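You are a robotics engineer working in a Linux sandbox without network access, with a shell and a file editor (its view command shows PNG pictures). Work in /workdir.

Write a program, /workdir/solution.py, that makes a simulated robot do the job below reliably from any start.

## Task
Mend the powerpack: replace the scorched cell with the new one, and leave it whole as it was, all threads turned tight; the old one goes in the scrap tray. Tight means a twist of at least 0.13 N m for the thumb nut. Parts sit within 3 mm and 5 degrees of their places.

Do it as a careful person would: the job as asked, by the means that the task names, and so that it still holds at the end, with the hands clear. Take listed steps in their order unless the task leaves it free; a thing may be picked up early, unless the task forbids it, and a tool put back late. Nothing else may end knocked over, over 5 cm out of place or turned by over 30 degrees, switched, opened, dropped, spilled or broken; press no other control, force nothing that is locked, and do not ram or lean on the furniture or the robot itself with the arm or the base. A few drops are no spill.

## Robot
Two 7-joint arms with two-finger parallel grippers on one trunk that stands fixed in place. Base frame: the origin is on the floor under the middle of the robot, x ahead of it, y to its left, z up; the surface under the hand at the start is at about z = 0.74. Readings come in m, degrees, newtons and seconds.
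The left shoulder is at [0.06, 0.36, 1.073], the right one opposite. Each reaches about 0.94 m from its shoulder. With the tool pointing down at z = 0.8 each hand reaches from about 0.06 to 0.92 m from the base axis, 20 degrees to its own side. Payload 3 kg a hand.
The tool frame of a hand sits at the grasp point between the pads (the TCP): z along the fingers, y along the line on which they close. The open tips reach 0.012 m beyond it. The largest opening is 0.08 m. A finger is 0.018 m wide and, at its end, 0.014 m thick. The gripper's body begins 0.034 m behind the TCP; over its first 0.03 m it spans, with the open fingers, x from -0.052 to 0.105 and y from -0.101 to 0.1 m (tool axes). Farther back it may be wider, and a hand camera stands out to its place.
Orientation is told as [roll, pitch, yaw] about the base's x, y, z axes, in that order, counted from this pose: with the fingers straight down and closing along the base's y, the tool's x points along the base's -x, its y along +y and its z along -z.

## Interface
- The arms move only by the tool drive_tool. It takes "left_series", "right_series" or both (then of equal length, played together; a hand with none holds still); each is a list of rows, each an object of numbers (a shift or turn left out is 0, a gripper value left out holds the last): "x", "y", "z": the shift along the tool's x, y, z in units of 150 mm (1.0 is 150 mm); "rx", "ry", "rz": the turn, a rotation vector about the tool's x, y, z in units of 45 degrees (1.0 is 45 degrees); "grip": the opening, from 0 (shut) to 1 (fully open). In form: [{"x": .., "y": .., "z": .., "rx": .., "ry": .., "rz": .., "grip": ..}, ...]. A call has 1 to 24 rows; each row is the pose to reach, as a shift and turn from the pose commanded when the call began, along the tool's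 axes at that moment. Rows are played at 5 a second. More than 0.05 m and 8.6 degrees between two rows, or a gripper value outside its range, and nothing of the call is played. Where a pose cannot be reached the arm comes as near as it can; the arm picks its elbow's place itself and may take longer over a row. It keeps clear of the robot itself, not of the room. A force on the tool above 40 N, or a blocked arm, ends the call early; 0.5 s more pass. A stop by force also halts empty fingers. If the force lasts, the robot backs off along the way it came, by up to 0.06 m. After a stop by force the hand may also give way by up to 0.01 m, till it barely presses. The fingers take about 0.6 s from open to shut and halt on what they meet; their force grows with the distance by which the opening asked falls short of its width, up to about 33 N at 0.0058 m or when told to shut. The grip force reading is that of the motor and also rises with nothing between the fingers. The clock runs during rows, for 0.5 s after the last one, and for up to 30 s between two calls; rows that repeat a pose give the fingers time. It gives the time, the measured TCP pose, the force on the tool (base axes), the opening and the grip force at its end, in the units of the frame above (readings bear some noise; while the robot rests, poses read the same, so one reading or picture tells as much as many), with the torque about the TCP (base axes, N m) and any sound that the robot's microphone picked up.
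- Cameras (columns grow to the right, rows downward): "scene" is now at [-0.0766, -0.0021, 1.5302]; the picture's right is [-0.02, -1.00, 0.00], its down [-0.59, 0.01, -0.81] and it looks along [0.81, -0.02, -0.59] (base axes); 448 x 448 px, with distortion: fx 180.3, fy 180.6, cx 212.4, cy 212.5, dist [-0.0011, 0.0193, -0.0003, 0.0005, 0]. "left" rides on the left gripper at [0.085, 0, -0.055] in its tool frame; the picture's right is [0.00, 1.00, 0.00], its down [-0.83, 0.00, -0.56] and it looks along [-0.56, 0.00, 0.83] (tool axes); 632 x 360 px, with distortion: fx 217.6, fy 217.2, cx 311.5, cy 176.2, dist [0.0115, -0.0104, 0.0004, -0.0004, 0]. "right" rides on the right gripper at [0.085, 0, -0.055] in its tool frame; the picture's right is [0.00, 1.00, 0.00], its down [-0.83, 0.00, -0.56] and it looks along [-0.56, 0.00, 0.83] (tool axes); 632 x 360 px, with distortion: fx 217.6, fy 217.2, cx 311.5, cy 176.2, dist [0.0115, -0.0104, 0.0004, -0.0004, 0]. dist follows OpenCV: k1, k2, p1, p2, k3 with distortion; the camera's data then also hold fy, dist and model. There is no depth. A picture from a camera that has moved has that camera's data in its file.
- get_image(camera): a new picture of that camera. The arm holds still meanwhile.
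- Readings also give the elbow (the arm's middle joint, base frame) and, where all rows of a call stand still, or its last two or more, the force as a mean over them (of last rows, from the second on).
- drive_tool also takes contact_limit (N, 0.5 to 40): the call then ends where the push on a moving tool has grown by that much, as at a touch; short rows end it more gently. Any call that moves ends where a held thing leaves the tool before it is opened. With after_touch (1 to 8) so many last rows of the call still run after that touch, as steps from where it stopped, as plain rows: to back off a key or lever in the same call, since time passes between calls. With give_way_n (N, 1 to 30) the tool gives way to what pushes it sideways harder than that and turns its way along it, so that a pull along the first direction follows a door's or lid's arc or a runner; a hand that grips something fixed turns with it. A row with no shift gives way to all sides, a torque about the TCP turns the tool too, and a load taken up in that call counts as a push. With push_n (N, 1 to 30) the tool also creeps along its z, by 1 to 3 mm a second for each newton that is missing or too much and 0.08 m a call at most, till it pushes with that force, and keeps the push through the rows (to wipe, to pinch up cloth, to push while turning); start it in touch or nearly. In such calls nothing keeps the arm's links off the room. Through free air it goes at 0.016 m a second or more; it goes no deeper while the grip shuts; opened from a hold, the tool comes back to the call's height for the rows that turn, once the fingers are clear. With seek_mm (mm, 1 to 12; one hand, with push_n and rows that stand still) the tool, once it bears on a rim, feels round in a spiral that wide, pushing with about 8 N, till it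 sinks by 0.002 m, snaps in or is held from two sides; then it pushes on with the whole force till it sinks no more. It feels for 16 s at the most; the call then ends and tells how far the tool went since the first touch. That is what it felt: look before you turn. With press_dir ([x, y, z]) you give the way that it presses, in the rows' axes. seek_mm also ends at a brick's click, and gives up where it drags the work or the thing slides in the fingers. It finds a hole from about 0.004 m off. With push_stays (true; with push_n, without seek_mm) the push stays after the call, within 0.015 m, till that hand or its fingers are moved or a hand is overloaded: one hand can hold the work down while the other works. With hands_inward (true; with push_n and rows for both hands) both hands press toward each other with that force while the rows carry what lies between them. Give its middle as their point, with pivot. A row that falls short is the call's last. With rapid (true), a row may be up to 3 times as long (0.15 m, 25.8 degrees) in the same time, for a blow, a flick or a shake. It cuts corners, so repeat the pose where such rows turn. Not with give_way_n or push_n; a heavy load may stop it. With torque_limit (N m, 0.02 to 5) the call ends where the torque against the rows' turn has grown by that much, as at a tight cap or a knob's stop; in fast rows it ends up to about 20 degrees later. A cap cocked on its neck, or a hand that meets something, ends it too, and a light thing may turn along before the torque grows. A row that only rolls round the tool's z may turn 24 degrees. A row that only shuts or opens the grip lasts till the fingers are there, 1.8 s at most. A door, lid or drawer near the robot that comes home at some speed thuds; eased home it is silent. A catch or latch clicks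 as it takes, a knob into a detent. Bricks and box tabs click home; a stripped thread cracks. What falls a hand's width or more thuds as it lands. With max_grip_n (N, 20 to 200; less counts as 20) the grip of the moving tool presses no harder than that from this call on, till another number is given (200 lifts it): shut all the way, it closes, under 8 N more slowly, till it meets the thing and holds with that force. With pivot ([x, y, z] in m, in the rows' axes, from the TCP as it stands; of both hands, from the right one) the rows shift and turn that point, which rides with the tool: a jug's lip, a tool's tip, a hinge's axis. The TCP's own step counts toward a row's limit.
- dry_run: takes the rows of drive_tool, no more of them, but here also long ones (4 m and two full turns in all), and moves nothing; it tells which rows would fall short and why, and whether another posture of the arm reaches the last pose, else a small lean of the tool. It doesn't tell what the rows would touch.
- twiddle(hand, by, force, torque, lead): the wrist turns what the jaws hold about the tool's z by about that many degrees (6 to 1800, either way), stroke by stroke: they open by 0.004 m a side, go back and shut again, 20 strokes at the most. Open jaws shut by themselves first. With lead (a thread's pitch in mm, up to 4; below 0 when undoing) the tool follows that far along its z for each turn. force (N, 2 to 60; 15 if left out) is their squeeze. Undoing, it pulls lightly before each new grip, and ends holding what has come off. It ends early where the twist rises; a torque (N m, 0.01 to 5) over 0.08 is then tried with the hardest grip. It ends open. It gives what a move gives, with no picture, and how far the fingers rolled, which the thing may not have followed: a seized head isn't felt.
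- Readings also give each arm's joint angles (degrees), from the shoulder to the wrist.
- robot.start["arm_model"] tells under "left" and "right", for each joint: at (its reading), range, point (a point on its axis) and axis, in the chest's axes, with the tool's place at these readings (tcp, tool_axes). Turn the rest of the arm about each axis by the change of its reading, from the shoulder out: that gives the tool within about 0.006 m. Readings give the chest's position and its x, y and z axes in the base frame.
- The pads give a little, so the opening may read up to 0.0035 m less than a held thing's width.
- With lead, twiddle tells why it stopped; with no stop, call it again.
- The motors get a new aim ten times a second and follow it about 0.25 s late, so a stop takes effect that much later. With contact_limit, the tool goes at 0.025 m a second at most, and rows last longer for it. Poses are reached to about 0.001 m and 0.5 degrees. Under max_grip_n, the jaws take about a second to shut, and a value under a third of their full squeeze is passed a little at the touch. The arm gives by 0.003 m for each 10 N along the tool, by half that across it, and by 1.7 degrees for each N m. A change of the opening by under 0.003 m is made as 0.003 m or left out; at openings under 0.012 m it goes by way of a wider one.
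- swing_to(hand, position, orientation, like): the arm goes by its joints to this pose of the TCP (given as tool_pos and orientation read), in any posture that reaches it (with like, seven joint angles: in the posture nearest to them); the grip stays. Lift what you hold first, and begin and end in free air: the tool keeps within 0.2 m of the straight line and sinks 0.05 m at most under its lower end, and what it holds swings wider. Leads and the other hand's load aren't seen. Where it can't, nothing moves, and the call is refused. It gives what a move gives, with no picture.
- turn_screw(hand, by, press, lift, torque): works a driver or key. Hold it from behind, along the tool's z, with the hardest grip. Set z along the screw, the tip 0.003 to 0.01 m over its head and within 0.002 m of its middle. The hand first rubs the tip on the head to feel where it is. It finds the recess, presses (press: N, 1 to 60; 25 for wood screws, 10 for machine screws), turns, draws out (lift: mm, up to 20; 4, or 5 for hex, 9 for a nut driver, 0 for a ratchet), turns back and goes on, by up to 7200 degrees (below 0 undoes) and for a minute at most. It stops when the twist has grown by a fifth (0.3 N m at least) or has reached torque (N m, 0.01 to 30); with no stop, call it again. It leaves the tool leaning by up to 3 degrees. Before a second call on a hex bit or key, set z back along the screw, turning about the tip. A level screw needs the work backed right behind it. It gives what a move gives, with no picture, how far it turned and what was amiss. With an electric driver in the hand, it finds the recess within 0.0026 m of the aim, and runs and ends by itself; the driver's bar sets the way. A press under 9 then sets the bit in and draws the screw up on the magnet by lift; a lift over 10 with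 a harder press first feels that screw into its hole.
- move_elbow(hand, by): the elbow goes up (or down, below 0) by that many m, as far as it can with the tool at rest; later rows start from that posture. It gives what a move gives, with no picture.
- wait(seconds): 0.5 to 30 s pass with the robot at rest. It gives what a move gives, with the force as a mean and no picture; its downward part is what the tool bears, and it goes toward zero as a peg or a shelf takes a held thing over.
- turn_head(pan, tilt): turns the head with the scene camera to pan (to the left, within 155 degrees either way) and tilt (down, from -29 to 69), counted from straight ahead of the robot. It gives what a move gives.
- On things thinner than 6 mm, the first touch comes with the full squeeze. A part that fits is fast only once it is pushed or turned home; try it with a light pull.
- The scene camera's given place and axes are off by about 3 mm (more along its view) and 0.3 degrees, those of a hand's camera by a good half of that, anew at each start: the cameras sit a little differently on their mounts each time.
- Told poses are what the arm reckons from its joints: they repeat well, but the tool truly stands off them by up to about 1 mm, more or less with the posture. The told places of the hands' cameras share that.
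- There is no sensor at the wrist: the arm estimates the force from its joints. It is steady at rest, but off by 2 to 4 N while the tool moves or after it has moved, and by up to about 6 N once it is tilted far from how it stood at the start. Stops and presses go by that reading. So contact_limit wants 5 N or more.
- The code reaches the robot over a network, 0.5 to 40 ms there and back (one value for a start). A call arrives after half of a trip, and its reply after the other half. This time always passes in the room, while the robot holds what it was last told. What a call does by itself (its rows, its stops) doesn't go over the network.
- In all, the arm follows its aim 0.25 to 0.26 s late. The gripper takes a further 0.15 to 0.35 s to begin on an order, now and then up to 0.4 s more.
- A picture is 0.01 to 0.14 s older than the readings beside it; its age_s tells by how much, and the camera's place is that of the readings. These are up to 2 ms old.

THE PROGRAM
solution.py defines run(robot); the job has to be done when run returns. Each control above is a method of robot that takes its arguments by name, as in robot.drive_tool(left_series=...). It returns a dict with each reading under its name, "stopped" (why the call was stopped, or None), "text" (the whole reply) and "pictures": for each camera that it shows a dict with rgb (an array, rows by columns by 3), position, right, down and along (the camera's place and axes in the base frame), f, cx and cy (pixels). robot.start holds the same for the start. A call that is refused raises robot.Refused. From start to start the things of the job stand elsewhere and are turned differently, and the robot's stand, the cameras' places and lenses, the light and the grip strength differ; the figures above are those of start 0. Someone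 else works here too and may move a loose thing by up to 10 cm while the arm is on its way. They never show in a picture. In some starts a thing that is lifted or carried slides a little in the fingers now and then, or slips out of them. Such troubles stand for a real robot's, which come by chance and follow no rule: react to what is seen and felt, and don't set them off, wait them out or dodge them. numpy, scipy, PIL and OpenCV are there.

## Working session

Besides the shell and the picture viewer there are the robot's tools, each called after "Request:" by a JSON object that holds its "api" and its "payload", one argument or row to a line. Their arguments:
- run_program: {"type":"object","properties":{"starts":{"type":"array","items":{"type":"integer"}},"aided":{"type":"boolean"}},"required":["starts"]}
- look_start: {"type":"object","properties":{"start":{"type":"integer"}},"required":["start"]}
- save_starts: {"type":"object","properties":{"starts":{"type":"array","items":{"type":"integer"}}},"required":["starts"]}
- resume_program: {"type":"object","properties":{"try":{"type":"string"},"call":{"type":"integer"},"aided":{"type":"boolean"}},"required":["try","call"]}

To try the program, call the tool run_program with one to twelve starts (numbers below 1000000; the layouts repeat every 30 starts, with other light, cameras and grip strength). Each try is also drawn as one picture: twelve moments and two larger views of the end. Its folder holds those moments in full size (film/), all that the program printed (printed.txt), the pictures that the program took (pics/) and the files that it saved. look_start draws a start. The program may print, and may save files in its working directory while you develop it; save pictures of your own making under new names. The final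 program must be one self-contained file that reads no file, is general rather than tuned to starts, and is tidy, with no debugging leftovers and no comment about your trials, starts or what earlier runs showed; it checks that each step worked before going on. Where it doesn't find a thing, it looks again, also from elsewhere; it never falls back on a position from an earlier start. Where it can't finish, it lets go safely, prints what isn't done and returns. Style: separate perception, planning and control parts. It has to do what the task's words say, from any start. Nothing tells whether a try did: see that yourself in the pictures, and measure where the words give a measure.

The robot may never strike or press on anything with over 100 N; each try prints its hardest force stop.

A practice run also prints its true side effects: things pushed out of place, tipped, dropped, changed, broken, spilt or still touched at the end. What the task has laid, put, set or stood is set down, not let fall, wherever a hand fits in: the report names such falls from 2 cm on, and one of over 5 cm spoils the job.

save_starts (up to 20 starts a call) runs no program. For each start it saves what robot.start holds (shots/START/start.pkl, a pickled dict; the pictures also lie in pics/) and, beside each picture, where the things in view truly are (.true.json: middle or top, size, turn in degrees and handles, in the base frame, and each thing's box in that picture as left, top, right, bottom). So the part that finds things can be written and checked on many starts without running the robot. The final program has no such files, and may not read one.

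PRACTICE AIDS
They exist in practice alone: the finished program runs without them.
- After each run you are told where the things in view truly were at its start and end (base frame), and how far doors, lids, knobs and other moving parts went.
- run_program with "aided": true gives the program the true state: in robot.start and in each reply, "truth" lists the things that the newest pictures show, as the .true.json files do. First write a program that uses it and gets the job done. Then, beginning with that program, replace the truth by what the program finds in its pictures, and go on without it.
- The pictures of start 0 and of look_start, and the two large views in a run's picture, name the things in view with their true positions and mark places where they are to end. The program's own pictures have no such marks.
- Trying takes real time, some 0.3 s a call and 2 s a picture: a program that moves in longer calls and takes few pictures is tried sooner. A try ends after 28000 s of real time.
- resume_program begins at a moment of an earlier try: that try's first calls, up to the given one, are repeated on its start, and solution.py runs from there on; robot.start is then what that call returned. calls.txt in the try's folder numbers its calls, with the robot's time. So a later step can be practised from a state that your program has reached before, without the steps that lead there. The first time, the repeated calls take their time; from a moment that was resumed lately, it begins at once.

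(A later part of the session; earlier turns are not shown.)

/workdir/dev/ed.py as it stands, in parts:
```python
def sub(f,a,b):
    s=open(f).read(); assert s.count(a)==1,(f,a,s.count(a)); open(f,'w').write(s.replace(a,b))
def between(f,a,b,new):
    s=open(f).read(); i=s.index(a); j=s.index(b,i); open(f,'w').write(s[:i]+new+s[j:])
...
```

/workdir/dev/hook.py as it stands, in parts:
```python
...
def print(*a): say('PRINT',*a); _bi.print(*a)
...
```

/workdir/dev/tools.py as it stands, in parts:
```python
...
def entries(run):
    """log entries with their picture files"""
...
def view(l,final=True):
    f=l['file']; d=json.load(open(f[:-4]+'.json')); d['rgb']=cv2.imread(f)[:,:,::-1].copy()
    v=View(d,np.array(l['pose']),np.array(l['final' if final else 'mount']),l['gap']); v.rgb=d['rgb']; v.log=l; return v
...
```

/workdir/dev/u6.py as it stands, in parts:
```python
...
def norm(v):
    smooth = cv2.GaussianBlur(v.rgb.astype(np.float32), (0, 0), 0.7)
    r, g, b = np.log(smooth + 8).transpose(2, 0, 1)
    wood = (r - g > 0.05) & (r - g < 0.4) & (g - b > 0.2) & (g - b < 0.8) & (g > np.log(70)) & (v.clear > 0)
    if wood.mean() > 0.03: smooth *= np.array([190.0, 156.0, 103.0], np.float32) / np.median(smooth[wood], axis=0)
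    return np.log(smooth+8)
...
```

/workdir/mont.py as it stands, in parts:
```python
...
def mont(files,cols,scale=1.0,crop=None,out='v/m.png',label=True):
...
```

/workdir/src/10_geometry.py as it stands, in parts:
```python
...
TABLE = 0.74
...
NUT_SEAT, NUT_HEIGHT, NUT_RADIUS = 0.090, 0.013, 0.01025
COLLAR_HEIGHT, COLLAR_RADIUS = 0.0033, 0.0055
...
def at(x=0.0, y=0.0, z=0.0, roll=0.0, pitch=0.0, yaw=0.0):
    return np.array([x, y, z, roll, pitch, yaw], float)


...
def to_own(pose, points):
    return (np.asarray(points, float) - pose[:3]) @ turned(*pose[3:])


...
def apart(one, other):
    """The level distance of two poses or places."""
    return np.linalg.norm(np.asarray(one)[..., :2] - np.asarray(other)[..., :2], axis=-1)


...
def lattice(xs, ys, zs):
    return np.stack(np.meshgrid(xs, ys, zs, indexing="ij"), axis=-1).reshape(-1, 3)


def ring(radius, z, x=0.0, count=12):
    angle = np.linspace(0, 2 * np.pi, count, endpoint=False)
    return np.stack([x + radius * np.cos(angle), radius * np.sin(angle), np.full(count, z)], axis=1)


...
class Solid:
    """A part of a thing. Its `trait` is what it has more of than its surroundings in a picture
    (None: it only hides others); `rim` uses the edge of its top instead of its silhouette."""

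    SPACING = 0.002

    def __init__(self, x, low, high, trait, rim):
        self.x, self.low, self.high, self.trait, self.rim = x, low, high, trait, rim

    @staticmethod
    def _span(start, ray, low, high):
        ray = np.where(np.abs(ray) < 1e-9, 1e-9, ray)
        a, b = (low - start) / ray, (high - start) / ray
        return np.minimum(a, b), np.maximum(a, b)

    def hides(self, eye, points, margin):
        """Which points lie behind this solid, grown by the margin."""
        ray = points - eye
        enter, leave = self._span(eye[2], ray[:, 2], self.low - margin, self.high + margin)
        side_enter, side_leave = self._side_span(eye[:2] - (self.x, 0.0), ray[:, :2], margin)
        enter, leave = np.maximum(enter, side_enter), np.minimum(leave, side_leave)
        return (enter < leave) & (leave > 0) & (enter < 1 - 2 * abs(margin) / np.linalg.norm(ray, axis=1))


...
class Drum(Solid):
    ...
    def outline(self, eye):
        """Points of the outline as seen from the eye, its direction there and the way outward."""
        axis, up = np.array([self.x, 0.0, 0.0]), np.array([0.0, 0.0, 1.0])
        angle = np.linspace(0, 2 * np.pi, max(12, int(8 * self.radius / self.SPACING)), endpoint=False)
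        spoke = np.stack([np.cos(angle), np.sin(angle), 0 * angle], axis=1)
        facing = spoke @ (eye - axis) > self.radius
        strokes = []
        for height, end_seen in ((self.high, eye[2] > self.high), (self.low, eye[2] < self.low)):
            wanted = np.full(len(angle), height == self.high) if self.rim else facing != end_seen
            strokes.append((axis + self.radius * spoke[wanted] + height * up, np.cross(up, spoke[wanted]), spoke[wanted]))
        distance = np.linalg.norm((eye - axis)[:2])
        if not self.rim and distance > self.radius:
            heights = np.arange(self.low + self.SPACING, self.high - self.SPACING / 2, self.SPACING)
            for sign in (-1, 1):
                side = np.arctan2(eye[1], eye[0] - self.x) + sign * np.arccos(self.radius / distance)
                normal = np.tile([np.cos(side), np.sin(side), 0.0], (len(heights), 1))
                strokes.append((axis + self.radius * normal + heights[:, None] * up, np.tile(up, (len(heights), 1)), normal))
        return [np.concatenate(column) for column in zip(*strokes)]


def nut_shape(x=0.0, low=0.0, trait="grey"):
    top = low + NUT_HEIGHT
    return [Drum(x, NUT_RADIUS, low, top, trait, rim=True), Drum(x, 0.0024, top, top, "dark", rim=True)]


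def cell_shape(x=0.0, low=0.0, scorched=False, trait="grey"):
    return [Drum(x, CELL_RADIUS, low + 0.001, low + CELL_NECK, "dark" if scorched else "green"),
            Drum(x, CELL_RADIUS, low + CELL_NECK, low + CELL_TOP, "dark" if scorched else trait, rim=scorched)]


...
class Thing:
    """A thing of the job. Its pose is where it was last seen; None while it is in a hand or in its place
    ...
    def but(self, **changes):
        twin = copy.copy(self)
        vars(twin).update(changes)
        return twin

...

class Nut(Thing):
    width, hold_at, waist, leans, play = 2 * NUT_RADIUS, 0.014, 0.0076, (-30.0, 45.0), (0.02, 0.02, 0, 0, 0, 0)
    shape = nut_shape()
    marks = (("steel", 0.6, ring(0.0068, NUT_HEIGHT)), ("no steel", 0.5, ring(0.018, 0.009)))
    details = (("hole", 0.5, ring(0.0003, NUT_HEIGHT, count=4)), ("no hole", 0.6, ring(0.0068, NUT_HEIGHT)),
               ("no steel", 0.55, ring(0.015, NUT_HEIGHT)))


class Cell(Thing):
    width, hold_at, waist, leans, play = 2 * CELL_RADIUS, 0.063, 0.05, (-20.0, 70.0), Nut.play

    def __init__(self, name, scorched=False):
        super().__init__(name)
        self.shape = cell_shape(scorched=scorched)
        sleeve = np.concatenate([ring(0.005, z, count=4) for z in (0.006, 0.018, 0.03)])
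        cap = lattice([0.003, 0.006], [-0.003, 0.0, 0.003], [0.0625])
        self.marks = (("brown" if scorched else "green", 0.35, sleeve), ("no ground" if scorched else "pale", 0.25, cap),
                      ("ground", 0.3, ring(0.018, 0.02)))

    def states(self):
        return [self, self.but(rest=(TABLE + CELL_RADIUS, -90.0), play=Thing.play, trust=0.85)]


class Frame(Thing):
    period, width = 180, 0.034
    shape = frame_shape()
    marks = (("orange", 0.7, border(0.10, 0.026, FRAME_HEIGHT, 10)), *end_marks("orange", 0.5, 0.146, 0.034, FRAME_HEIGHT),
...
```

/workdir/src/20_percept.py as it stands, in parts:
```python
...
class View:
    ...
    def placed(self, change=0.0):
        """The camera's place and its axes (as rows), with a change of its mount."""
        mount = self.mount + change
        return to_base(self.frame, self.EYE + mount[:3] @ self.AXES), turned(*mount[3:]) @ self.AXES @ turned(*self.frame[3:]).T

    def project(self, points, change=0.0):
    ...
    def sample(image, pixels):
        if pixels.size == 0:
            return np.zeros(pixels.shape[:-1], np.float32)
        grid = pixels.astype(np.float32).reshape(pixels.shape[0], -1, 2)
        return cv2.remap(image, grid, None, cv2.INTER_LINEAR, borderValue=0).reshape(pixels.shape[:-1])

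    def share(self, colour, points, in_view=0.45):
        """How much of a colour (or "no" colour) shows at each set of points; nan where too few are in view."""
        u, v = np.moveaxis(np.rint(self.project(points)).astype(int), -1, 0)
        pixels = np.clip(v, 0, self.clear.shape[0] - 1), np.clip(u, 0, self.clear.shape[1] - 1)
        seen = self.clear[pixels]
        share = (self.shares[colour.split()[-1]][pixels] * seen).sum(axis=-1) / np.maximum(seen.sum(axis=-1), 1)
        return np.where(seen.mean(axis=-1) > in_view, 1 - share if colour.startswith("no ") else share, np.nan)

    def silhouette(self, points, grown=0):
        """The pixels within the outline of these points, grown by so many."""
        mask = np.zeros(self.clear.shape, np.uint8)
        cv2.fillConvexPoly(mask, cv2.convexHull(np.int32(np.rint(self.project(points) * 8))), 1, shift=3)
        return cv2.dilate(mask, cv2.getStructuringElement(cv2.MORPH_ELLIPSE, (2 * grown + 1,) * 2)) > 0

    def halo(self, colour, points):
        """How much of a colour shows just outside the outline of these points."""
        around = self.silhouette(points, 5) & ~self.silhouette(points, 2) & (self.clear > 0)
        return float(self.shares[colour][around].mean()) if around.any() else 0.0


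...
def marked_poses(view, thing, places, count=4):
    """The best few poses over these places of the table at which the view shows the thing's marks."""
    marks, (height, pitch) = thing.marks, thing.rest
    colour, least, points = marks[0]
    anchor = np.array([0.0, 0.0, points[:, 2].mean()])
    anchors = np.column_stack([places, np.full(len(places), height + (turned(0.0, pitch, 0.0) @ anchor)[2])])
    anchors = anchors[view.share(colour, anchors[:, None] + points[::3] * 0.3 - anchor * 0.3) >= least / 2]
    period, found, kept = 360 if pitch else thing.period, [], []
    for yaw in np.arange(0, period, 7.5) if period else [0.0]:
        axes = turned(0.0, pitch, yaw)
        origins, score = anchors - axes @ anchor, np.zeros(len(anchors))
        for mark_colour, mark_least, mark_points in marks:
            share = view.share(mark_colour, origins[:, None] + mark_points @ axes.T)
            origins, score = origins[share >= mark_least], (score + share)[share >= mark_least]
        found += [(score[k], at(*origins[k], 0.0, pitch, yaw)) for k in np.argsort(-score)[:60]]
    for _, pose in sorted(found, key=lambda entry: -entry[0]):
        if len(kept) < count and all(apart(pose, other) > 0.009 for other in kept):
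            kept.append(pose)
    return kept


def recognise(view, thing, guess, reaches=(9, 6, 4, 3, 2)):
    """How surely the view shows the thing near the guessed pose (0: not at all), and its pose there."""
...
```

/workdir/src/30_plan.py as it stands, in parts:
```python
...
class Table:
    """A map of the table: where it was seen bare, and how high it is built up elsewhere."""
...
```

```bash
cd /workdir; sed -n 290,560p src/50_job.py; cat dev/hook.py dev/ed.py dev/tools.py dev/x_chaos.py
```

```text
        hand = self.hand
        yaw = pose[5] if turns_to(hand.side, pose[5]) else pose[5] + 180
        aside = 0.13 if hand.held.period else 0.09
        sides = [compose(at(*pose[:2], TABLE, yaw=yaw), at(0.0, aside * side, 0.15 + hand.lowest(at()))) for side in ENDS]
        return self.look_from(min(sides, key=lambda side: (not reaches(hand.side, side), apart(side, toward))))

    def look_over(self, thing):
        """Looks at the thing from close by."""
        hand = self.hand
        self.close_in(thing, lambda: self.table.vantage(
            thing, hand.side, at(*thing.middle[:2], thing.middle[2] + (0.11 if thing.period else 0.08), yaw=hand.aim[5])))

    def sight(self, thing, view, near=None):
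        """Takes the thing's pose from the view; tells whether that shows it."""
        sights = (detect(view, thing, self.table.places(view, thing, near, radius)) for radius in (0.03, 0.16)[near is None:])
        pose = next((pose for sureness, pose in sights if sureness >= self.SURE), None)
        if pose is None:
            return False
        if not thing.period and self.tray.pose is not None and self.tray.contains(thing, pose):
            pose = recognise(view, thing, pose + at(z=TRAY_FLOOR))[1]
        if thing.period and thing.pose is not None and not pose[3:5].any():
            pose[5] = nearest_turn(pose[5], thing.pose[5], thing.period)
        thing.pose, thing.lost = pose, False
        return True

    def search(self, thing):
        """Looks for the thing from one viewpoint after the other, the nearest to its last place first;
        tells whether it was found."""
        last, viewpoints = self.pack.pose if thing.pose is None else thing.pose, VIEWPOINTS
        if last is not None:
            close = [at(*last[:2], 0.96, yaw=yaw) for yaw in (90, 0, 180) if thing.strayed and reaches("right", last)]
            viewpoints = close + sorted(VIEWPOINTS, key=lambda pose: apart(to_base(pose, [0.03, 0.0, 0.0]), last))
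        thing.lost = True
        return any(self.sight(thing, self.look_from(viewpoint)) for viewpoint in viewpoints)

    def find(self, thing):
        if not self.search(thing):
            raise Unfinished(f"the {thing.name} is not to be seen")

    def close_in(self, thing, viewpoint):
        """Looks at the thing from the viewpoint for its pose, till it is seen where it was expected;
        from higher up if it does not show from there although it has not moved."""
        higher = 0.0
        for _ in range(5):
            expected, view = thing.but(), self.look_from(viewpoint() + at(z=higher))
            if self.sight(thing, view, expected.middle):
                if apart(thing.middle, expected.middle) < 0.012 and abs(tilt(thing.pose) - tilt(expected.pose)) < 45:
                    return view
                continue
            thing.strayed = thing in self.loose
            if self.hand is self.left or not self.search(thing):
                break
            higher += 0.025 * (apart(thing.middle, expected.middle) < 0.012)
        thing.lost = True
        raise Mishap(f"the {thing.name} is not seen in one place")

    def check_hold(self):
        """Looks how the held thing sits in the fingers."""
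        hand = self.hand
        hand.check_fingers()
        if tilt(hand.hold) < LEAN / 2:
            hand.hold = read_hold(hand.look(), hand.held, hand.hold)

    # ---- handling

    def reach(self, hand_pose, opening):
        """Brings the open fingers down to this pose."""
        self.hand.travel(hand_pose + at(z=0.035), opening)
        self.hand.settle(hand_pose + at(z=0.02))
        if (self.hand.lower(hand_pose[2], 0.004) or 0.0) > hand_pose[2] + 0.005:
            raise Mishap("the fingers met something on the way down")

    def lift(self, height):
        self.hand.move_level(self.hand.aim[2] + height, 0.006)

    def take_off(self, thing, seat):
        """Lifts the thing from its seat on the pack."""
        pose = compose(self.pack.pose, seat)
        self.reach(hand_over(thing, pose, self.pack.pose[5]), thing.width + FINGER_ROOM)
        self.hand.take(thing, pose)
        self.lift(0.04)

    def pick(self, thing, seat=None):
        """Picks the thing up with the right hand straight over it, and gives the pose that it had. Where that
        cannot be done, it is first brought to a free place, and stood up, turned over or turned round."""
        for _ in range(8):
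            pose, hold = self.pick_up(thing, seat), self.hand.hold
            central = abs(hold[0]) < 0.01
            wrong_way = thing.period and tilt(hold) < 90 and abs(nearest_turn(hold[5] - seat[5], 0, 360)) > 90
            if self.hand is self.right and central and tilt(hold) < LEAN / 2 and not wrong_way:
                return pose
            if thing.period and central and tilt(hold) > 180 - LEAN / 2:
                self.hand_across()
            self.park(turn=wrong_way)
            self.let_go()
        raise Mishap(f"the {thing.name} does not come to lie as it is needed")

    def use(self, side):
        """Works on with this hand; the other one goes out of its way."""
        if side != self.hand.side:
            self.hand.travel(RESTS[self.hand.side])
            self.hand = self.left if side == "left" else self.right

    def pick_up(self, thing, seat):
        """Picks the thing up with the hand that gets at it best, and gives the pose that it had.
        One that has fallen where it cannot be gripped is dragged out for the next try."""

        def grip(sides):
            side, pose = self.table.grip(thing, sides, seat)
            if side is None:
                self.drag_out(thing)
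                raise Mishap(f"the {thing.name} lay where the fingers could not grip it")
            return side, pose

        self.use(grip(SHOULDERS)[0])
        hand = self.hand
        view = self.close_in(thing, lambda: self.table.vantage(
            thing, hand.side, grip([hand.side])[1] + at(z=0.09 if thing.period else 0.06)))
        if thing is self.lid and tilt(thing.pose) < 45:
            thing.pose = lettered_way(view, thing.pose)
        pose, hand_pose = thing.pose, grip([hand.side])[1]
        try:
            self.reach(hand_pose, opening_for(thing, relative(hand_pose, pose)))
            hand.take(thing, pose)
        except Mishap:
            if thing.strayed:
                self.drag_out(thing)
            raise
        self.lift(0.012)
        return pose

    def drag_out(self, thing):
        """Presses the shut fingers on the thing and draws it a little way toward the open table."""
        side, pose, shift = self.table.dragging(thing)
        thing.lost = True
        if side is None or thing.floor > TABLE + 0.02:
            return
        self.use(side)
        self.hand.travel(pose + at(z=0.02), 0.0)
        if self.hand.lower(TABLE + 0.018, 0.003):
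            self.hand.drag(shift)
            thing.pose = thing.pose + shift
        self.lift(0.02)

    def hand_across(self):
        """Passes the held thing to the other hand, which grips it from the far side and so has it turned over."""
        giver, thing = self.hand, self.hand.held
        taker = self.left if giver is self.right else self.right
        giver.travel(MEETING + at(yaw=WRISTS[giver.side]))
        pose = compose(giver.pose, giver.hold)
        hand_pose = at(*to_base(pose, [0.0, 0.0, thing.hold_at - 0.002]) - (0.0, 0.0, 0.035), pitch=MEETING[4], yaw=WRISTS[taker.side])
        taker.travel(compose(hand_pose, at(z=0.06)), thing.width + FINGER_ROOM)
        try:
            taker.move(hand_pose, step=0.01)
            giver.check_fingers()
            taker.take(thing, pose)
            giver.release()
            self.hand = taker
        finally:
            idle = giver if self.hand is taker else taker
            idle.move(compose(idle.aim, at(z=0.06)), step=0.01)
            idle.travel(RESTS[idle.side])
        taker.travel(at(*MEETING[:2], MEETING[2] - 0.05, pitch=LEAN, yaw=WRISTS[taker.side]))

    def park(self, turn=False):
        """Sets the held thing down on a free place by the pack; with `turn`, a quarter turn further."""
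        hand, thing = self.hand, self.hand.held
        hand.rise()
        view = self.look()
        for _ in range(12):
            place = self.table.parking(hand, self.pack.pose - at(x=0.14), turn)
            if place is None:
                break
            if self.table.still_free(view, thing, place):
                self.set_down(place)
                self.look_over(thing)
                thing.strayed = tilt(thing.pose) > 5
                return
        raise Unfinished(f"there is no free place for the {thing.name}")

    def set_down(self, pose):
        hand, thing = self.hand, self.hand.held
        hand.travel(hand.placing(pose) + at(z=0.04))
        self.check_hold()
        hand_pose = hand.placing(pose)
        hand.travel(hand_pose + at(z=0.02))
        over = (hand.lower(hand_pose[2] - 0.008) or hand_pose[2]) - hand_pose[2]
        if over > 0.014:
            raise Mishap(f"something is in the way of the {thing.name}")
        hand.release()
        on_frame = thing is self.lid and self.frame.pose is None and abs(over - FRAME_HEIGHT) < 0.003
        thing.pose = settled(thing, pose) + at(z=FRAME_HEIGHT * on_frame)
        self.lift(0.03)

    def seat(self, place, entry, tolerance):
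        """Puts the held thing into its place on the pack; it begins to go in at the height `entry`."""
        hand, thing, pack = self.hand, self.hand.held, self.pack
        sureness, pose = recognise(self.look_beside(pack.pose, hand.pose), pack, pack.pose, (4, 3, 2))
        if sureness < self.SURE or apart(pose, pack.pose) > 0.003:
            raise Mishap("the pack is no longer where it was")
        hand.travel(hand.placing(compose(pack.pose, place)) + at(z=CLEAR_HEIGHT - TABLE - place[2]))
        for offset in self.FEELING:
            self.check_hold()
            hand_pose = hand.placing(compose(pack.pose, place + at(*offset)))
            hand.settle(hand_pose + at(z=entry + 0.004 - place[2]))
            touch = hand.lower(hand_pose[2] - 0.007)
            if touch is not None and touch < hand_pose[2] + tolerance:
                hand.release()
                return
            hand.move_level(hand_pose[2] + entry + 0.004 - place[2], 0.006)
        raise Mishap(f"the {thing.name} does not go into its place")

    def reach_nut(self, end):
        rise = self.pack.nuts[end] if self.pack.nuts[end] > 0.002 else 0.0
        seat = compose(self.pack.pose, at(end * STUD_X, 0.0, NUT_SEAT + min(rise, THREAD_LENGTH)))
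        self.reach(hand_over(Nut, seat, 90), Nut.width + 0.01)

    def turn_nut(self, end, angle, torque):
        """Turns the nut between the fingers by the angle at most; gives the reason if that stopped.
        After each round the nut is drawn back to where it was at first, since turning drags the pack."""
        hand, stopped = self.hand, ""
        anchor = to_base(self.home, [end * STUD_X, 0.0, 0.0])
        for _ in range(5):
            if stopped or abs(angle) < 45 or hand.pose[2] < TABLE + NUT_SEAT + Nut.hold_at - 0.003:
                break
            stopped = hand.twiddle(float(np.clip(angle, -1080, 1080)), torque)
            angle -= hand.rolled
            if "come off" not in stopped and 0.0015 < apart(hand.pose, anchor) < 0.04:
                hand.pinch(Nut.width)
                hand.move(at(*anchor[:2], hand.aim[2], yaw=hand.aim[5]), step=0.002)
        return stopped

    def let_go(self):
        """Sets down what the hand still holds and leaves it open and clear."""
        hand = self.hand
        hand.check_fingers()
        if hand.held:
            self.park()
        elif hand.gap < 0.028:
            hand.set_opening(0.032)
        hand.rise()
        self.use("right")


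def run(robot):
    job = Job(robot)
    try:
        job.work()
    except Unfinished as reason:
        print(f"Stopped: {reason}.")
    job.leave()
    undone = [what for what, _ in job.to_do()]
    print("Not done: " + "; ".join(undone) + "." if undone else "The powerpack is mended.")


# ---- development hooks
import traceback as _tb, json as _json, sys as _sys, time as _time, builtins as _bi
_LOG=[]; _T=[0.0]; _OUT=open('trace.txt','w')
def say(*a):
    _bi.print('%6.1f'%_T[0],*a,file=_OUT,flush=True)
def print(*a): say('PRINT',*a); _bi.print(*a)
np.set_printoptions(suppress=True,linewidth=200,precision=2)
def _f(p): return 'None' if p is None else '[%.1f %.1f %.1f | %.1f %.1f %.1f]'%(p[0]*1e3,p[1]*1e3,p[2]*1e3,*p[3:])
class _Spy:
    def __init__(s,r): s.r=r; s.start=r.start; s.Refused=r.Refused; s.n=0; s.truth=None
    def __getattr__(s,name):
        def call(**k):
            s.n+=1
            rep=getattr(s.r,name)(**k)
            if 't' in rep: _T[0]=rep['t']
            if 'right_joint angles' in rep: s.joints={k:rep[k+'_joint angles'] for k in ('left','right')}
            st=rep.get('stopped')
            if st and 'as much as was asked' not in st and name!='twiddle': say('  #%d STOP'%s.n,name,st[:150],rep.get('right_tool_pos'),rep.get('right_force'),rep.get('right_finger_gap'))
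            if name=='twiddle': say('  #%d twiddle'%s.n,k['by'],k.get('torque'),'->',rep.get('fingers rolled'),rep['right_tool_pos'],rep['right_orientation'],st)
            extra=[l for l in rep.get('text','').split('\n') if any(w in l for w in ('sound','heard','thud','click','crack','short'))]
            if extra: say('  #%d'%s.n,extra)
            if name=='get_image':
                t=rep.get('truth'); s.truth=(t['things'] if isinstance(t,dict) else t) or []
            return rep
        return call
_look=Hand.look
def _look2(self):
    v=_look(self); r=self.robot
    _LOG.append(dict(n=r.n,joints=r.joints[self.side],side=self.side,pose=self.pose.tolist(),mount=self.mount.tolist(),gap=self.gap,truth=r.truth,t=_T[0],held=self.held and self.held.name,hold=None if self.hold is None else self.hold.tolist(),by=[f.name for f in _tb.extract_stack()[::-1][1:8] if f.name!='g']))
    _json.dump(_LOG,open('log.json','w')); _look2.spy=r
    return v
Hand.look=_look2
_NAMES={'powerpack':'powerpack base','lid':'contact lid','frame':'cell frame'}
def _true(name,pose):
    c=[x for x in (_look2.spy.truth or []) if x['name']==_NAMES.get(name,name) and 'centre' in x]
    if not c or pose is None: return ''
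    x=min(c,key=lambda x:np.hypot(x['centre'][0]-pose[0],x['centre'][1]-pose[1])); return 'true %s yaw %s tilt %s'%(x['centre'],x['yaw'],x.get('tilt'))
def _wrap(cls,name,after=None):
    f=getattr(cls,name)
    def g(self,*a,**k):
        if after is None: say('#%d'%self.hand.robot.n,name,*[getattr(x,'name',None) or (_f(x) if isinstance(x,np.ndarray) else x if not callable(x) else '') for x in a])
        r=f(self,*a,**k)
        if after: after(self,r,*a)
        return r
    setattr(cls,name,g)
for _n in ('remove_nut','remove_lid','remove_frame','scrap_old','insert_new','replace_frame','replace_lid','replace_nut','tighten_nut','check_tray','search','pick_up','set_down','seat','straighten','drag_out','hand_across','clear_away'):
    if hasattr(Job,_n): _wrap(Job,_n)
_wrap(Job,'inspect',lambda s,r:say('  #%d pack'%s.hand.robot.n,_f(s.pack.pose),'lid' if s.pack.lid else 'frame' if s.pack.frame else ''.join('x' if s.pack.cells.get(k) else 'o' if k in s.pack.cells else '-' for k in range(4)),{k:round(float(v)*1e3,1) for k,v in s.pack.nuts.items()},_true('powerpack',s.pack.pose)))
_wrap(Job,'sight',lambda s,r,t,*a:(t is not s.pack or not r) and say('  #%d sight'%s.hand.robot.n,t.name,r,_f(t.pose),_true(t.name,t.pose)))
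_wrap(Job,'calibrate',lambda s,r:say('  mount',_f(s.hand.mount),'seat',_f(s.lid_seat)))
_wrap(Job,'seat_lid',lambda s,r:say('  frame shows',s.pack.frame))
_wrap(Table,'still_free',lambda s,r,v,t,p:r or say('  not free',_f(p)))
_wrap(Hand,'lower',lambda s,r,h,*a:r and say('  #%d touch %.1f over %.1f'%(s.robot.n,(r-h)*1e3,h*1e3),_f(s.pose)))
_wrap(Hand,'take',lambda s,r,*a:say('  #%d take'%s.robot.n,s.side[0],s.gap,_f(s.hold),'hand %.0f %.0f'%(s.pose[4],s.pose[5])))
_rh=read_hold
def read_hold(view,thing,hold):
    h=_rh(view,thing,hold); w=compose(view.frame,h); c=to_base(w,[0,0,{'lid':0.0075,'frame':0.0045,'thumb nut':0.0065}.get(thing.name,0.033)])
    say('  #%d hold'%_look2.spy.n,'same' if h is hold else 'SLID',_f(h),'centre',(c*1e3).round(1),_true(thing.name,w)); return h
_run=run
def run(robot):
    try: _run(_Spy(robot))
    finally: say('end')
def sub(f,a,b):
    s=open(f).read(); assert s.count(a)==1,(f,a,s.count(a)); open(f,'w').write(s.replace(a,b))
def between(f,a,b,new):
    s=open(f).read(); i=s.index(a); j=s.index(b,i); open(f,'w').write(s[:i]+new+s[j:])
G,P,L,C,J=('/workdir/src/'+n+'.py' for n in ('10_geometry','20_percept','30_plan','40_control','50_job'))
import json,glob,os,sys
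import numpy as np, cv2
np.set_printoptions(suppress=True,linewidth=200,precision=2)
src=''.join(open(f).read() for f in sorted(glob.glob('/workdir/src/*.py')))
exec(compile(src,'src','exec'),globals())
def F(p): return 'None' if p is None else '[%.1f %.1f %.1f | %.1f %.1f %.1f]'%(p[0]*1e3,p[1]*1e3,p[2]*1e3,*p[3:])
def entries(run):
    """log entries with their picture files"""
    run=run if '/' in run else '/workdir/runs/'+run
    log=json.load(open(run+'/log.json'))
    fs={s:[f for f in sorted(glob.glob(run+'/pics/*_%s.png'%s),key=lambda f:int(os.path.basename(f).split('_')[0])) if not os.path.basename(f).startswith('000_')] for s in ('left','right')}
    for s in fs:
        L=[l for l in log if l['side']==s]
        if len(L)==len(fs[s]):
            for l,f in zip(L,fs[s]): l['file']=f
        else:
            P=[(f,np.array(json.load(open(f[:-4]+'.json'))['position'])) for f in fs[s]]; k=0
            for l in L:
                eye=to_base(np.array(l['pose']),View.EYE)
                while k<len(P) and np.linalg.norm(P[k][1]-eye)>0.006: k+=1
                if k<len(P): l['file']=P[k][0]; k+=1
    last={s:[l for l in log if l['side']==s][-1]['mount'] for s in fs if any(l['side']==s for l in log)}
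    for l in log: l['final']=last[l['side']]; l['by']=[x for x in l['by'] if x!='_look2']
    return [l for l in log if 'file' in l]
def view(l,final=True):
    f=l['file']; d=json.load(open(f[:-4]+'.json')); d['rgb']=cv2.imread(f)[:,:,::-1].copy()
    v=View(d,np.array(l['pose']),np.array(l['final' if final else 'mount']),l['gap']); v.rgb=d['rgb']; v.log=l; return v
def true(l,name,near=None):
    c=[x for x in l['truth'] or [] if x['name']==name and 'centre' in x]
    if near is not None: c.sort(key=lambda x:np.hypot(x['centre'][0]-near[0],x['centre'][1]-near[1]))
    return c[0] if c else None
def draw(e,s=3,pad=25,crop=True):
    im=cv2.resize(e.view.rgb[:,:,::-1],None,fx=s,fy=s,interpolation=cv2.INTER_CUBIC)
    q=lambda p:tuple(np.int32(np.round(((p+0.5)*s-0.5)*16)).tolist())
    for p,n,o,st in zip(e.pixels,e.normal,e.offset,e.strength):
        cv2.circle(im,q(p),16,(0,255,0) if st>0.3 and abs(o)<1.2 else (0,0,255),-1,cv2.LINE_AA,4)
        if st>0.3: cv2.line(im,q(p),q(p+n*o*4),(0,255,255),1,cv2.LINE_AA,4)
    if crop and len(e.pixels):
        l,t=np.maximum(0,(e.pixels.min(0)-pad)*s).astype(int); r,b=((e.pixels.max(0)+pad)*s).astype(int); im=im[t:b,l:r]
    return im
sys.path.insert(0,'/workdir')
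from mont import mont

# ---- forced drops at random rows of the carrying moves
_RNG=[None]; _WATCH=[None]; _RATE={'thumb nut':1/70,'lid':1/45,'frame':1/45,'new cell':1/50,'scorched cell':1/50}; _SEED=1; _MOST=[5]
_drive0=Hand._drive
def _drive1(self,poses,opening=None,**options):
    if _RNG[0] is None: _RNG[0]=np.random.RandomState(int(abs(self.robot.start['right_tool_pos'][0])*1e4)+_SEED)
    if self.held and opening is None and not options and len(poses)>=3 and _MOST[0]>0:
        hit=np.flatnonzero(_RNG[0].rand(len(poses))<_RATE[self.held.name])
        if len(hit):
            k=max(hit[0]-1,0); ps=(list(poses)+[poses[-1]]*3)[:k+4]; _MOST[0]-=1
            rows=[dict(self._row(p),grip=0.0 if i<k else min(1.0,(self.gap+0.008)/0.08)) for i,p in enumerate(ps)]
            self._call(self.robot.drive_tool,None,**{self.side+'_series':rows})
            say('DROP',self.held.name,'#%d'%self.robot.n,_f(ps[min(k+2,len(ps)-1)]),[f.name for f in _tb.extract_stack()[::-1][2:7]])
            _WATCH[0]=self.held.name; _drive0(self,[self.aim],0.0)
            return 'the held thing left the tool'
    return _drive0(self,poses,opening,**options)
Hand._drive=_drive1
_look3=Hand.look
def _look4(self):
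    v=_look3(self)
    if _WATCH[0]:
        names=['contact lid','cell frame'] if _WATCH[0] in ('lid','frame') else [_WATCH[0]]
        c=[(t['name'][-5:],t['centre'],t['tilt'],t['yaw']) for t in self.robot.truth if t['name'] in names]
        if len(c)>=(2 if _WATCH[0]=='thumb nut' else 1) and any(t['name']==_NAMES.get(_WATCH[0],_WATCH[0]) for t in self.robot.truth): say('LANDED #%d'%self.robot.n,c); _WATCH[0]=None
    return v
Hand.look=_look4
```

```bash
cd /workdir; cat dev/w4.py dev/show.py dev/w1.py; cat mont.py brief.sh; ls runs | sed 's/_start.*//' | uniq -c | tail -12; nproc
```

```text
from tools import *
ims=[]
run=sys.argv[1]; a,b=int(sys.argv[2]),int(sys.argv[3])
for l in entries(run):
    if not a<=l['n']<=b: continue
    t=true(l,'thumb nut',l['pose']); v=view(l)
    if t is None: continue
    u=v.project(np.array([t['centre']]))[0].astype(int); im=cv2.copyMakeBorder(cv2.imread(l['file']),50,50,50,50,0)[u[1]+15:u[1]+85,u[0]+15:u[0]+85]
    if im.shape[:2]!=(70,70): continue
    im=cv2.resize(im,None,fx=4,fy=4,interpolation=cv2.INTER_CUBIC); cv2.putText(im,'#%d t%s y%d z%d'%(l['n'],t['tilt'],l['pose'][5],l['pose'][2]*1000),(2,12),0,0.45,(0,255,255),1); ims.append(im)
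mont(ims,5,1.0,out='/workdir/v/a.png')
from tools import *
ims=[]
for a in sys.argv[1:]:
    run,ns=a.split(':'); f={l['n']:l['file'] for l in entries(run)}
    for n in map(int,ns.split(',')):
        k=min(f,key=lambda x:abs(x-n)); im=cv2.imread(f[k]); cv2.putText(im,'%s %d'%(run,k),(2,12),0,0.45,(0,255,255),1); ims.append(im)
mont(ims,2,1.25 if len(ims)<=4 else 1.1,out='/workdir/v/a.png')
from tools import *
import re
kind=sys.argv[1]; ims=[]
for r in sorted(glob.glob('/workdir/runs/037_*'),key=lambda r:int(r.split('start')[1])):
    E=entries(r)
    for line in open(r+'/trace.txt'):
        m=re.search(r'LANDED #(\d+) (.*?) own',line)
        if not m or not any(k in m.group(2) for k in kind.split(',')): continue
        n=int(m.group(1)); L=[l for l in E if l['n']>n][:3]
        for l in L[:int(sys.argv[2])]:
            im=cv2.imread(l['file'])[0:300,120:520].copy(); cv2.putText(im,'%s #%d %s'%(r.split('start')[1],l['n'],re.search(r'tilt \d+',line).group(0)),(2,12),0,0.45,(0,255,255),1); ims.append(im)
mont(ims,4,1.0,out='/workdir/v/a.png')
import cv2,sys,numpy as np
def mont(files,cols,scale=1.0,crop=None,out='v/m.png',label=True):
    ims=[]
    for f in files:
        im=cv2.imread(f) if isinstance(f,str) else f
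        if crop: im=im[crop[1]:crop[3],crop[0]:crop[2]]
        im=cv2.resize(im,None,fx=scale,fy=scale,interpolation=cv2.INTER_CUBIC if scale>1 else cv2.INTER_AREA)
        if label and isinstance(f,str): cv2.putText(im,f[-34:],(2,12),0,0.4,(0,255,255),1)
        ims.append(im)
    h=max(i.shape[0] for i in ims); w=max(i.shape[1] for i in ims)
    rows=(len(ims)+cols-1)//cols
    M=np.zeros((rows*h,cols*w,3),np.uint8)
    for k,i in enumerate(ims):
        r,c=divmod(k,cols); M[r*h:r*h+i.shape[0],c*w:c*w+i.shape[1]]=i
    cv2.imwrite(out,M)
if __name__=='__main__':
    import argparse
    p=argparse.ArgumentParser(); p.add_argument('files',nargs='+'); p.add_argument('-c',type=int,default=2); p.add_argument('-s',type=float,default=1); p.add_argument('-o',default='v/m.png'); p.add_argument('--crop',type=int,nargs=4)
    a=p.parse_args(); mont(a.files,a.c,a.s,a.crop,a.o)
#!/bin/sh
# brief.sh runs... : condensed traces
for r in "$@"; do echo "== $r"; grep -E "${PAT:-PRINT|STOP|DROP|LANDED|False|SLID|search|Error|not free}" $r/trace.txt | sed -E 's/drive_tool stopped in row [0-9]+ \((right|left) hand\): //; s/; the commanded pose is now[a-z ]*//; s/\.0\b//g; s/  +/ /g; s/thumb //; s/While trying to //' | cut -c1-${W:-170} | head -${N:-30}; done
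      3 031
      2 032
      3 033
      3 034
     12 035
      1 036
     12 037
      1 038
      1 039
      1 040
      1 041
      1 042
2
```

```bash
cd /workdir/dev; python3 w4.py 039_start8 60 160
```

```text
(no output)
```

View /workdir/v/a.png

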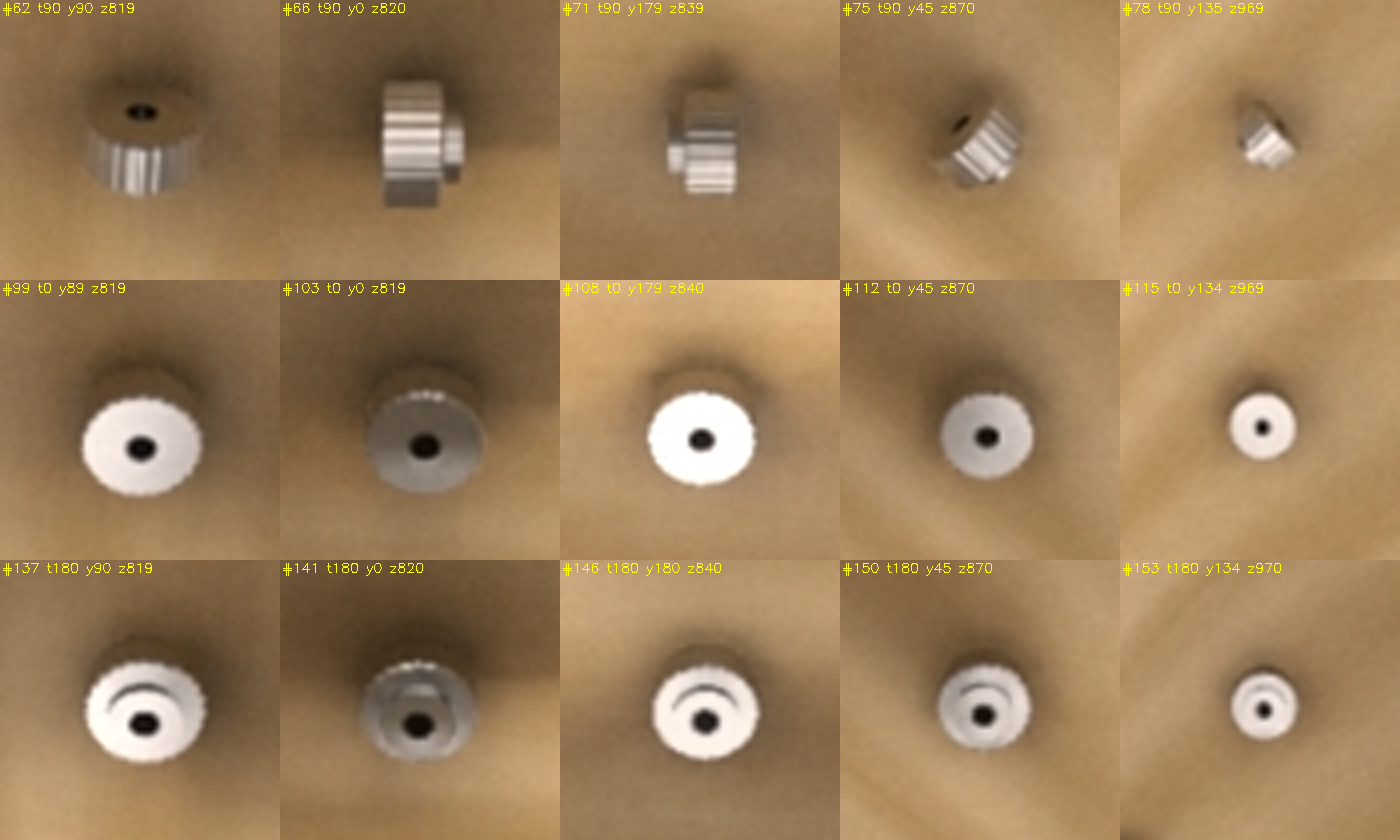

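```bash
cd /workdir; cp -r src old/src7; cd dev; cat > g1.py <<'E'
from ed import *
sub(G,'''            wanted = np.full(len(angle), height == self.high) if self.rim else facing != end_seen''',
'''            wanted = np.full(len(angle), end_seen) if self.rim else facing != end_seen''')
sub(G,'''`rim` uses the edge of its top instead of its silhouette."""''','''`rim` uses the edge of the end in view instead of its silhouette."""''')
between(G,'def nut_shape','def cell_shape','''def nut_shape(x=0.0, low=0.0, trait="grey", lying=False):
    neck, top = low + COLLAR_HEIGHT, low + NUT_HEIGHT
    collar = [Drum(x, COLLAR_RADIUS, low, neck, trait)] if lying else []
    return [Drum(x, NUT_RADIUS, neck, top, trait, rim=not lying), *collar, Drum(x, 0.0024, low, top, "dark", rim=True)]


''')
between(G,'class Nut(Thing)','class Cell(Thing)','''class Nut(Thing):
    """A knurled disc on a collar. Its steel mirrors the table, so only what faces upward shows."""

    width, hold_at, waist, leans, play = 2 * NUT_RADIUS, 0.014, 0.0076, (-30.0, 45.0), (0.02, 0.02, 0, 0, 0, 0)
    shape = nut_shape()

    def states(self, raised=0.0):
        floor, colour, trait = TABLE + raised, *(("pale", "pale") if raised else ("steel", "grey"))

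        def flat(height, pitch, disc, hole, radius):
            return self.but(
                rest=(floor + height, pitch), shape=nut_shape(trait=trait), surround="no pale" if raised else "ground",
                marks=((colour, 0.6, ring(radius, disc)), ("no " + colour, 0.5, ring(0.018, 0.008))),
                details=(("hole", 0.5, ring(0.0003, hole, count=4)), ("no hole", 0.6, ring(radius, disc)),
                         ("no " + colour, 0.55, ring(0.015, disc))))

        upright = flat(0.0, 0.0, NUT_HEIGHT, NUT_HEIGHT, 0.0068)
        crest = lattice([0.0098], np.linspace(-0.003, 0.003, 5), [0.0055, 0.008, 0.0105])
        around = to_own(at(-NUT_RADIUS, 0.0, -0.008, pitch=-90), ring(0.018, 0.005)) * (1, 1, 1)
        around = ring(0.018, 0.005)[:, ::-1] + (0.0, 0.0, 0.008)
        lying = upright.but(rest=(floor + NUT_RADIUS, -90.0), shape=nut_shape(trait=trait, lying=True), play=Thing.play,
                            marks=((colour, 0.5, crest), ("no " + colour, 0.6, around)), details=(("no hole", 0.0, crest),), trust=0.8)
        return [upright, flat(NUT_HEIGHT, -180.0, COLLAR_HEIGHT, 0.0, 0.0082), lying] if self.strayed else [upright]


''')
sub(G,'        around = to_own(at(-NUT_RADIUS, 0.0, -0.008, pitch=-90), ring(0.018, 0.005)) * (1, 1, 1)\n','')
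sub(P,'''        return float(self.shares[colour][around].mean()) if around.any() else 0.0''',
'''        return float(self._shown(colour, around).mean()) if around.any() else 0.0''')
sub(P,'''        share = (self.shares[colour.split()[-1]][pixels] * seen).sum(axis=-1) / np.maximum(seen.sum(axis=-1), 1)
        return np.where(seen.mean(axis=-1) > in_view, 1 - share if colour.startswith("no ") else share, np.nan)
''','''        share = (self._shown(colour, pixels) * seen).sum(axis=-1) / np.maximum(seen.sum(axis=-1), 1)
        return np.where(seen.mean(axis=-1) > in_view, share, np.nan)

    def _shown(self, colour, pixels):
        share = self.shares[colour.removeprefix("no ")][pixels]
        return 1 - share if colour.startswith("no ") else share
''')
sub(P,'''    anchor = np.array([0.0, 0.0, points[:, 2].mean()])
''','''    anchor = points.mean(axis=0) * (bool(pitch), 0, 1)
''')
sub(P,'period, found, kept = 360 if pitch else thing.period, [], []','period, found, kept = 360 if pitch == -90 else thing.period, [], []')
E
python3 g1.py; python3 --version; cat > n1.py <<'E'
from tools import *
import collections,pickle
# all views with a nut on the table or lid in truth; detect each state near it
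rows=[]
for r in sorted(sum([glob.glob('/workdir/runs/%s_*'%k) for k in sys.argv[1].split(',')],[])):
    for l in entries(r):
        ts=[t for t in l['truth'] or [] if t['name']=='thumb nut' and 'centre' in t and t['centre'][2]<0.76 and (t['tilt']>5 or l['n']%4==0)]
        if not ts or l['held']: continue
        v=view(l)
        for t in ts:
            c=np.array(t['centre']); u=v.project(c[None])[0]
            if not v.sample(v.clear,u[None])[0]>0.9: continue
            nut=Nut('n'); nut.strayed=True; pl=Table.POINTS[apart(Table.POINTS,c)<0.03][:,:2]
            out=[]
            for st in nut.states():
                s=max([recognise(v,st,g,(6,4,3,2)) for g in marked_poses(v,st,pl)],key=lambda s:s[0],default=(0,None))
                out.append((round(float(s[0]),2),None if s[1] is None else round(float(apart(st.but(pose=s[1]).middle,c))*1e3,1),None if s[1] is None else round(s[1][5])))
            rows.append((os.path.basename(r),l['n'],t['tilt'],t['yaw'],round(np.linalg.norm(v.placed()[0]-c),2),out,c))
pickle.dump(rows,open('/tmp/n1.pkl','wb'))
for k,(a,b) in dict(up=(0,10),side=(70,110),down=(170,181)).items():
    R=[x for x in rows if a<=x[2]<b]
    for near in (1,0):
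        Q=[x for x in R if (x[4]<0.22)==near]
        print(k,'near' if near else 'far',len(Q),collections.Counter(int(np.argmax([x[5][0][0],x[5][1][0],x[5][2][0]*0.8])) if max(o[0] for o in x[5])>0.4 else -1 for x in Q))
for x in rows:
    if x[2]>5 and x[4]<0.22: print(*x[:6])
E
time python3 n1.py 035,037,039 | cut -c1-150 | head -70
```

```text
Python 3.13.15
up near 13 Counter({0: 12, -1: 1})
up far 131 Counter({0: 104, -1: 11, 2: 9, 1: 7})
side near 9 Counter({-1: 5, 2: 3, 0: 1})
side far 61 Counter({2: 43, -1: 12, 0: 4, 1: 2})
down near 22 Counter({1: 18, 2: 2, 0: 1, -1: 1})
down far 242 Counter({1: 126, -1: 55, 0: 54, 2: 7})
035_start20 144 180 146.0 0.2 [(0.81, 3.5, 0), (1.0, 0.7, 0), (0.23, 5.1, 303)]
035_start20 212 180 146.0 0.21 [(0.81, 3.6, 0), (1.0, 0.9, 0), (0.16, 6.0, 311)]
035_start20 244 180 146.0 0.2 [(0.79, 3.2, 0), (1.0, 0.2, 0), (0.26, 6.8, 13)]
035_start20 294 180 2.0 0.15 [(0.81, 2.1, 0), (1.0, 0.3, 0), (0.18, 4.9, 122)]
035_start20 317 180 -14.0 0.18 [(0.85, 1.6, 0), (1.0, 0.5, 0), (0.79, 0.9, 62)]
035_start20 330 180 -14.0 0.15 [(0.81, 2.4, 0), (1.0, 0.3, 0), (0.59, 1.0, 122)]
035_start20 421 180 76.0 0.18 [(0.85, 1.9, 0), (1.0, 0.1, 0), (0.75, 0.7, 66)]
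035_start20 430 180 76.0 0.15 [(0.81, 2.5, 0), (0.94, 0.1, 0), (0.43, 2.5, -6)]
035_start20 430 180 146.0 0.21 [(0.0, 3.7, 0), (0.86, 1.2, 0), (0.19, 10.9, 97)]
035_start20 450 180 77.0 0.18 [(0.85, 1.7, 0), (0.98, 0.3, 0), (0.66, 0.6, 34)]
035_start20 463 180 77.0 0.15 [(0.81, 2.6, 0), (0.94, 0.1, 0), (0.59, 0.6, 106)]
035_start21 188 90 -19.0 0.17 [(0.35, 5.4, 0), (0.0, 9.9, 0), (0.4, 3.5, 135)]
035_start21 237 90 -19.0 0.17 [(0.41, 8.1, 0), (0.0, 11.6, 0), (0.32, 5.0, -9)]
035_start21 365 90 -19.0 0.14 [(0.0, 5.1, 0), (0.0, None, None), (0.0, 6.2, 23)]
035_start3 170 90 -83.0 0.16 [(0.0, 4.1, 0), (0.0, None, None), (0.34, 2.5, 16)]
037_start27 189 180 140.0 0.21 [(1.0, 0.6, 0), (1.0, 0.7, 0), (0.45, 3.3, 4)]
037_start6 130 90 -49.0 0.21 [(0.0, 2.6, 0), (0.0, 0.9, 0), (0.42, 2.3, 138)]
037_start8 183 180 101.0 0.21 [(0.0, 11.8, 0), (0.0, None, None), (0.34, 7.9, 191)]
039_start8 34 180 101.0 0.16 [(0.81, 2.3, 0), (1.0, 0.2, 0), (0.64, 0.7, 18)]
039_start8 41 180 105.0 0.16 [(0.77, 2.8, 0), (0.89, 0.6, 0), (0.53, 3.2, 201)]
039_start8 41 180 101.0 0.21 [(0.0, 3.4, 0), (0.91, 0.8, 0), (0.17, 6.8, -9)]
039_start8 62 90 179.0 0.16 [(0.0, 1.5, 0), (0.0, None, None), (0.52, 0.7, 91)]
039_start8 66 90 179.0 0.15 [(0.0, 3.0, 0), (0.0, 2.5, 0), (0.38, 3.2, 4)]
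039_start8 71 180 105.0 0.17 [(0.0, 1.6, 0), (0.0, 0.3, 0), (0.48, 2.3, 271)]
039_start8 71 90 179.0 0.17 [(0.0, 3.2, 0), (0.0, 3.8, 0), (0.57, 0.7, 90)]
039_start8 75 90 179.0 0.2 [(0.0, 3.3, 0), (0.0, None, None), (0.4, 3.7, 212)]
039_start8 108 180 105.0 0.16 [(0.0, 1.2, 0), (0.0, 0.4, 0), (0.55, 1.6, 79)]
039_start8 137 180 30.0 0.15 [(0.83, 3.0, 0), (0.85, 0.5, 0), (0.69, 1.1, 114)]
039_start8 141 180 30.0 0.16 [(0.78, 3.0, 0), (0.8, 0.6, 0), (0.48, 2.6, 25)]
039_start8 146 180 30.0 0.17 [(0.85, 1.8, 0), (1.0, 0.5, 0), (0.79, 0.8, 168)]
039_start8 150 180 30.0 0.2 [(0.85, 2.7, 0), (1.0, 0.9, 0), (0.88, 0.3, 55)]
real	0m57.368s
user	0m56.970s
sys	0m0.222s
```

```bash
cd /workdir/dev; cat > n2.py <<'E'
from tools import *
import pickle
rows=pickle.load(open('/tmp/n1.pkl','rb')); E={}
S=sorted([x for x in rows if 70<x[2]<110],key=lambda x:x[4])
S=S[:16]+S[16::4]
extra=[x for x in rows if (x[0],x[1]) in (('037_start8',183),('039_start8',71),('039_start8',108)) and x[2]>170]
ims=[]
for x in S[:29]+extra:
    if x[0] not in E: E[x[0]]={l['n']:l for l in entries(x[0])}
    l=E[x[0]][x[1]]; v=view(l); u=v.project(x[6][None])[0].astype(int)
    im=cv2.copyMakeBorder(cv2.imread(l['file']),50,50,50,50,0)[u[1]+25:u[1]+75,u[0]+25:u[0]+75]
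    im=cv2.resize(im,None,fx=3.5,fy=3.5,interpolation=cv2.INTER_CUBIC); cv2.putText(im,'%s#%d d%.2f t%d'%(x[0][-2:],x[1],x[4],x[2]),(2,12),0,0.4,(0,255,255),1); ims.append(im)
mont(ims,8,1.0,out='/workdir/v/a.png')
E
python3 n2.py
```

```text
(no output)
```

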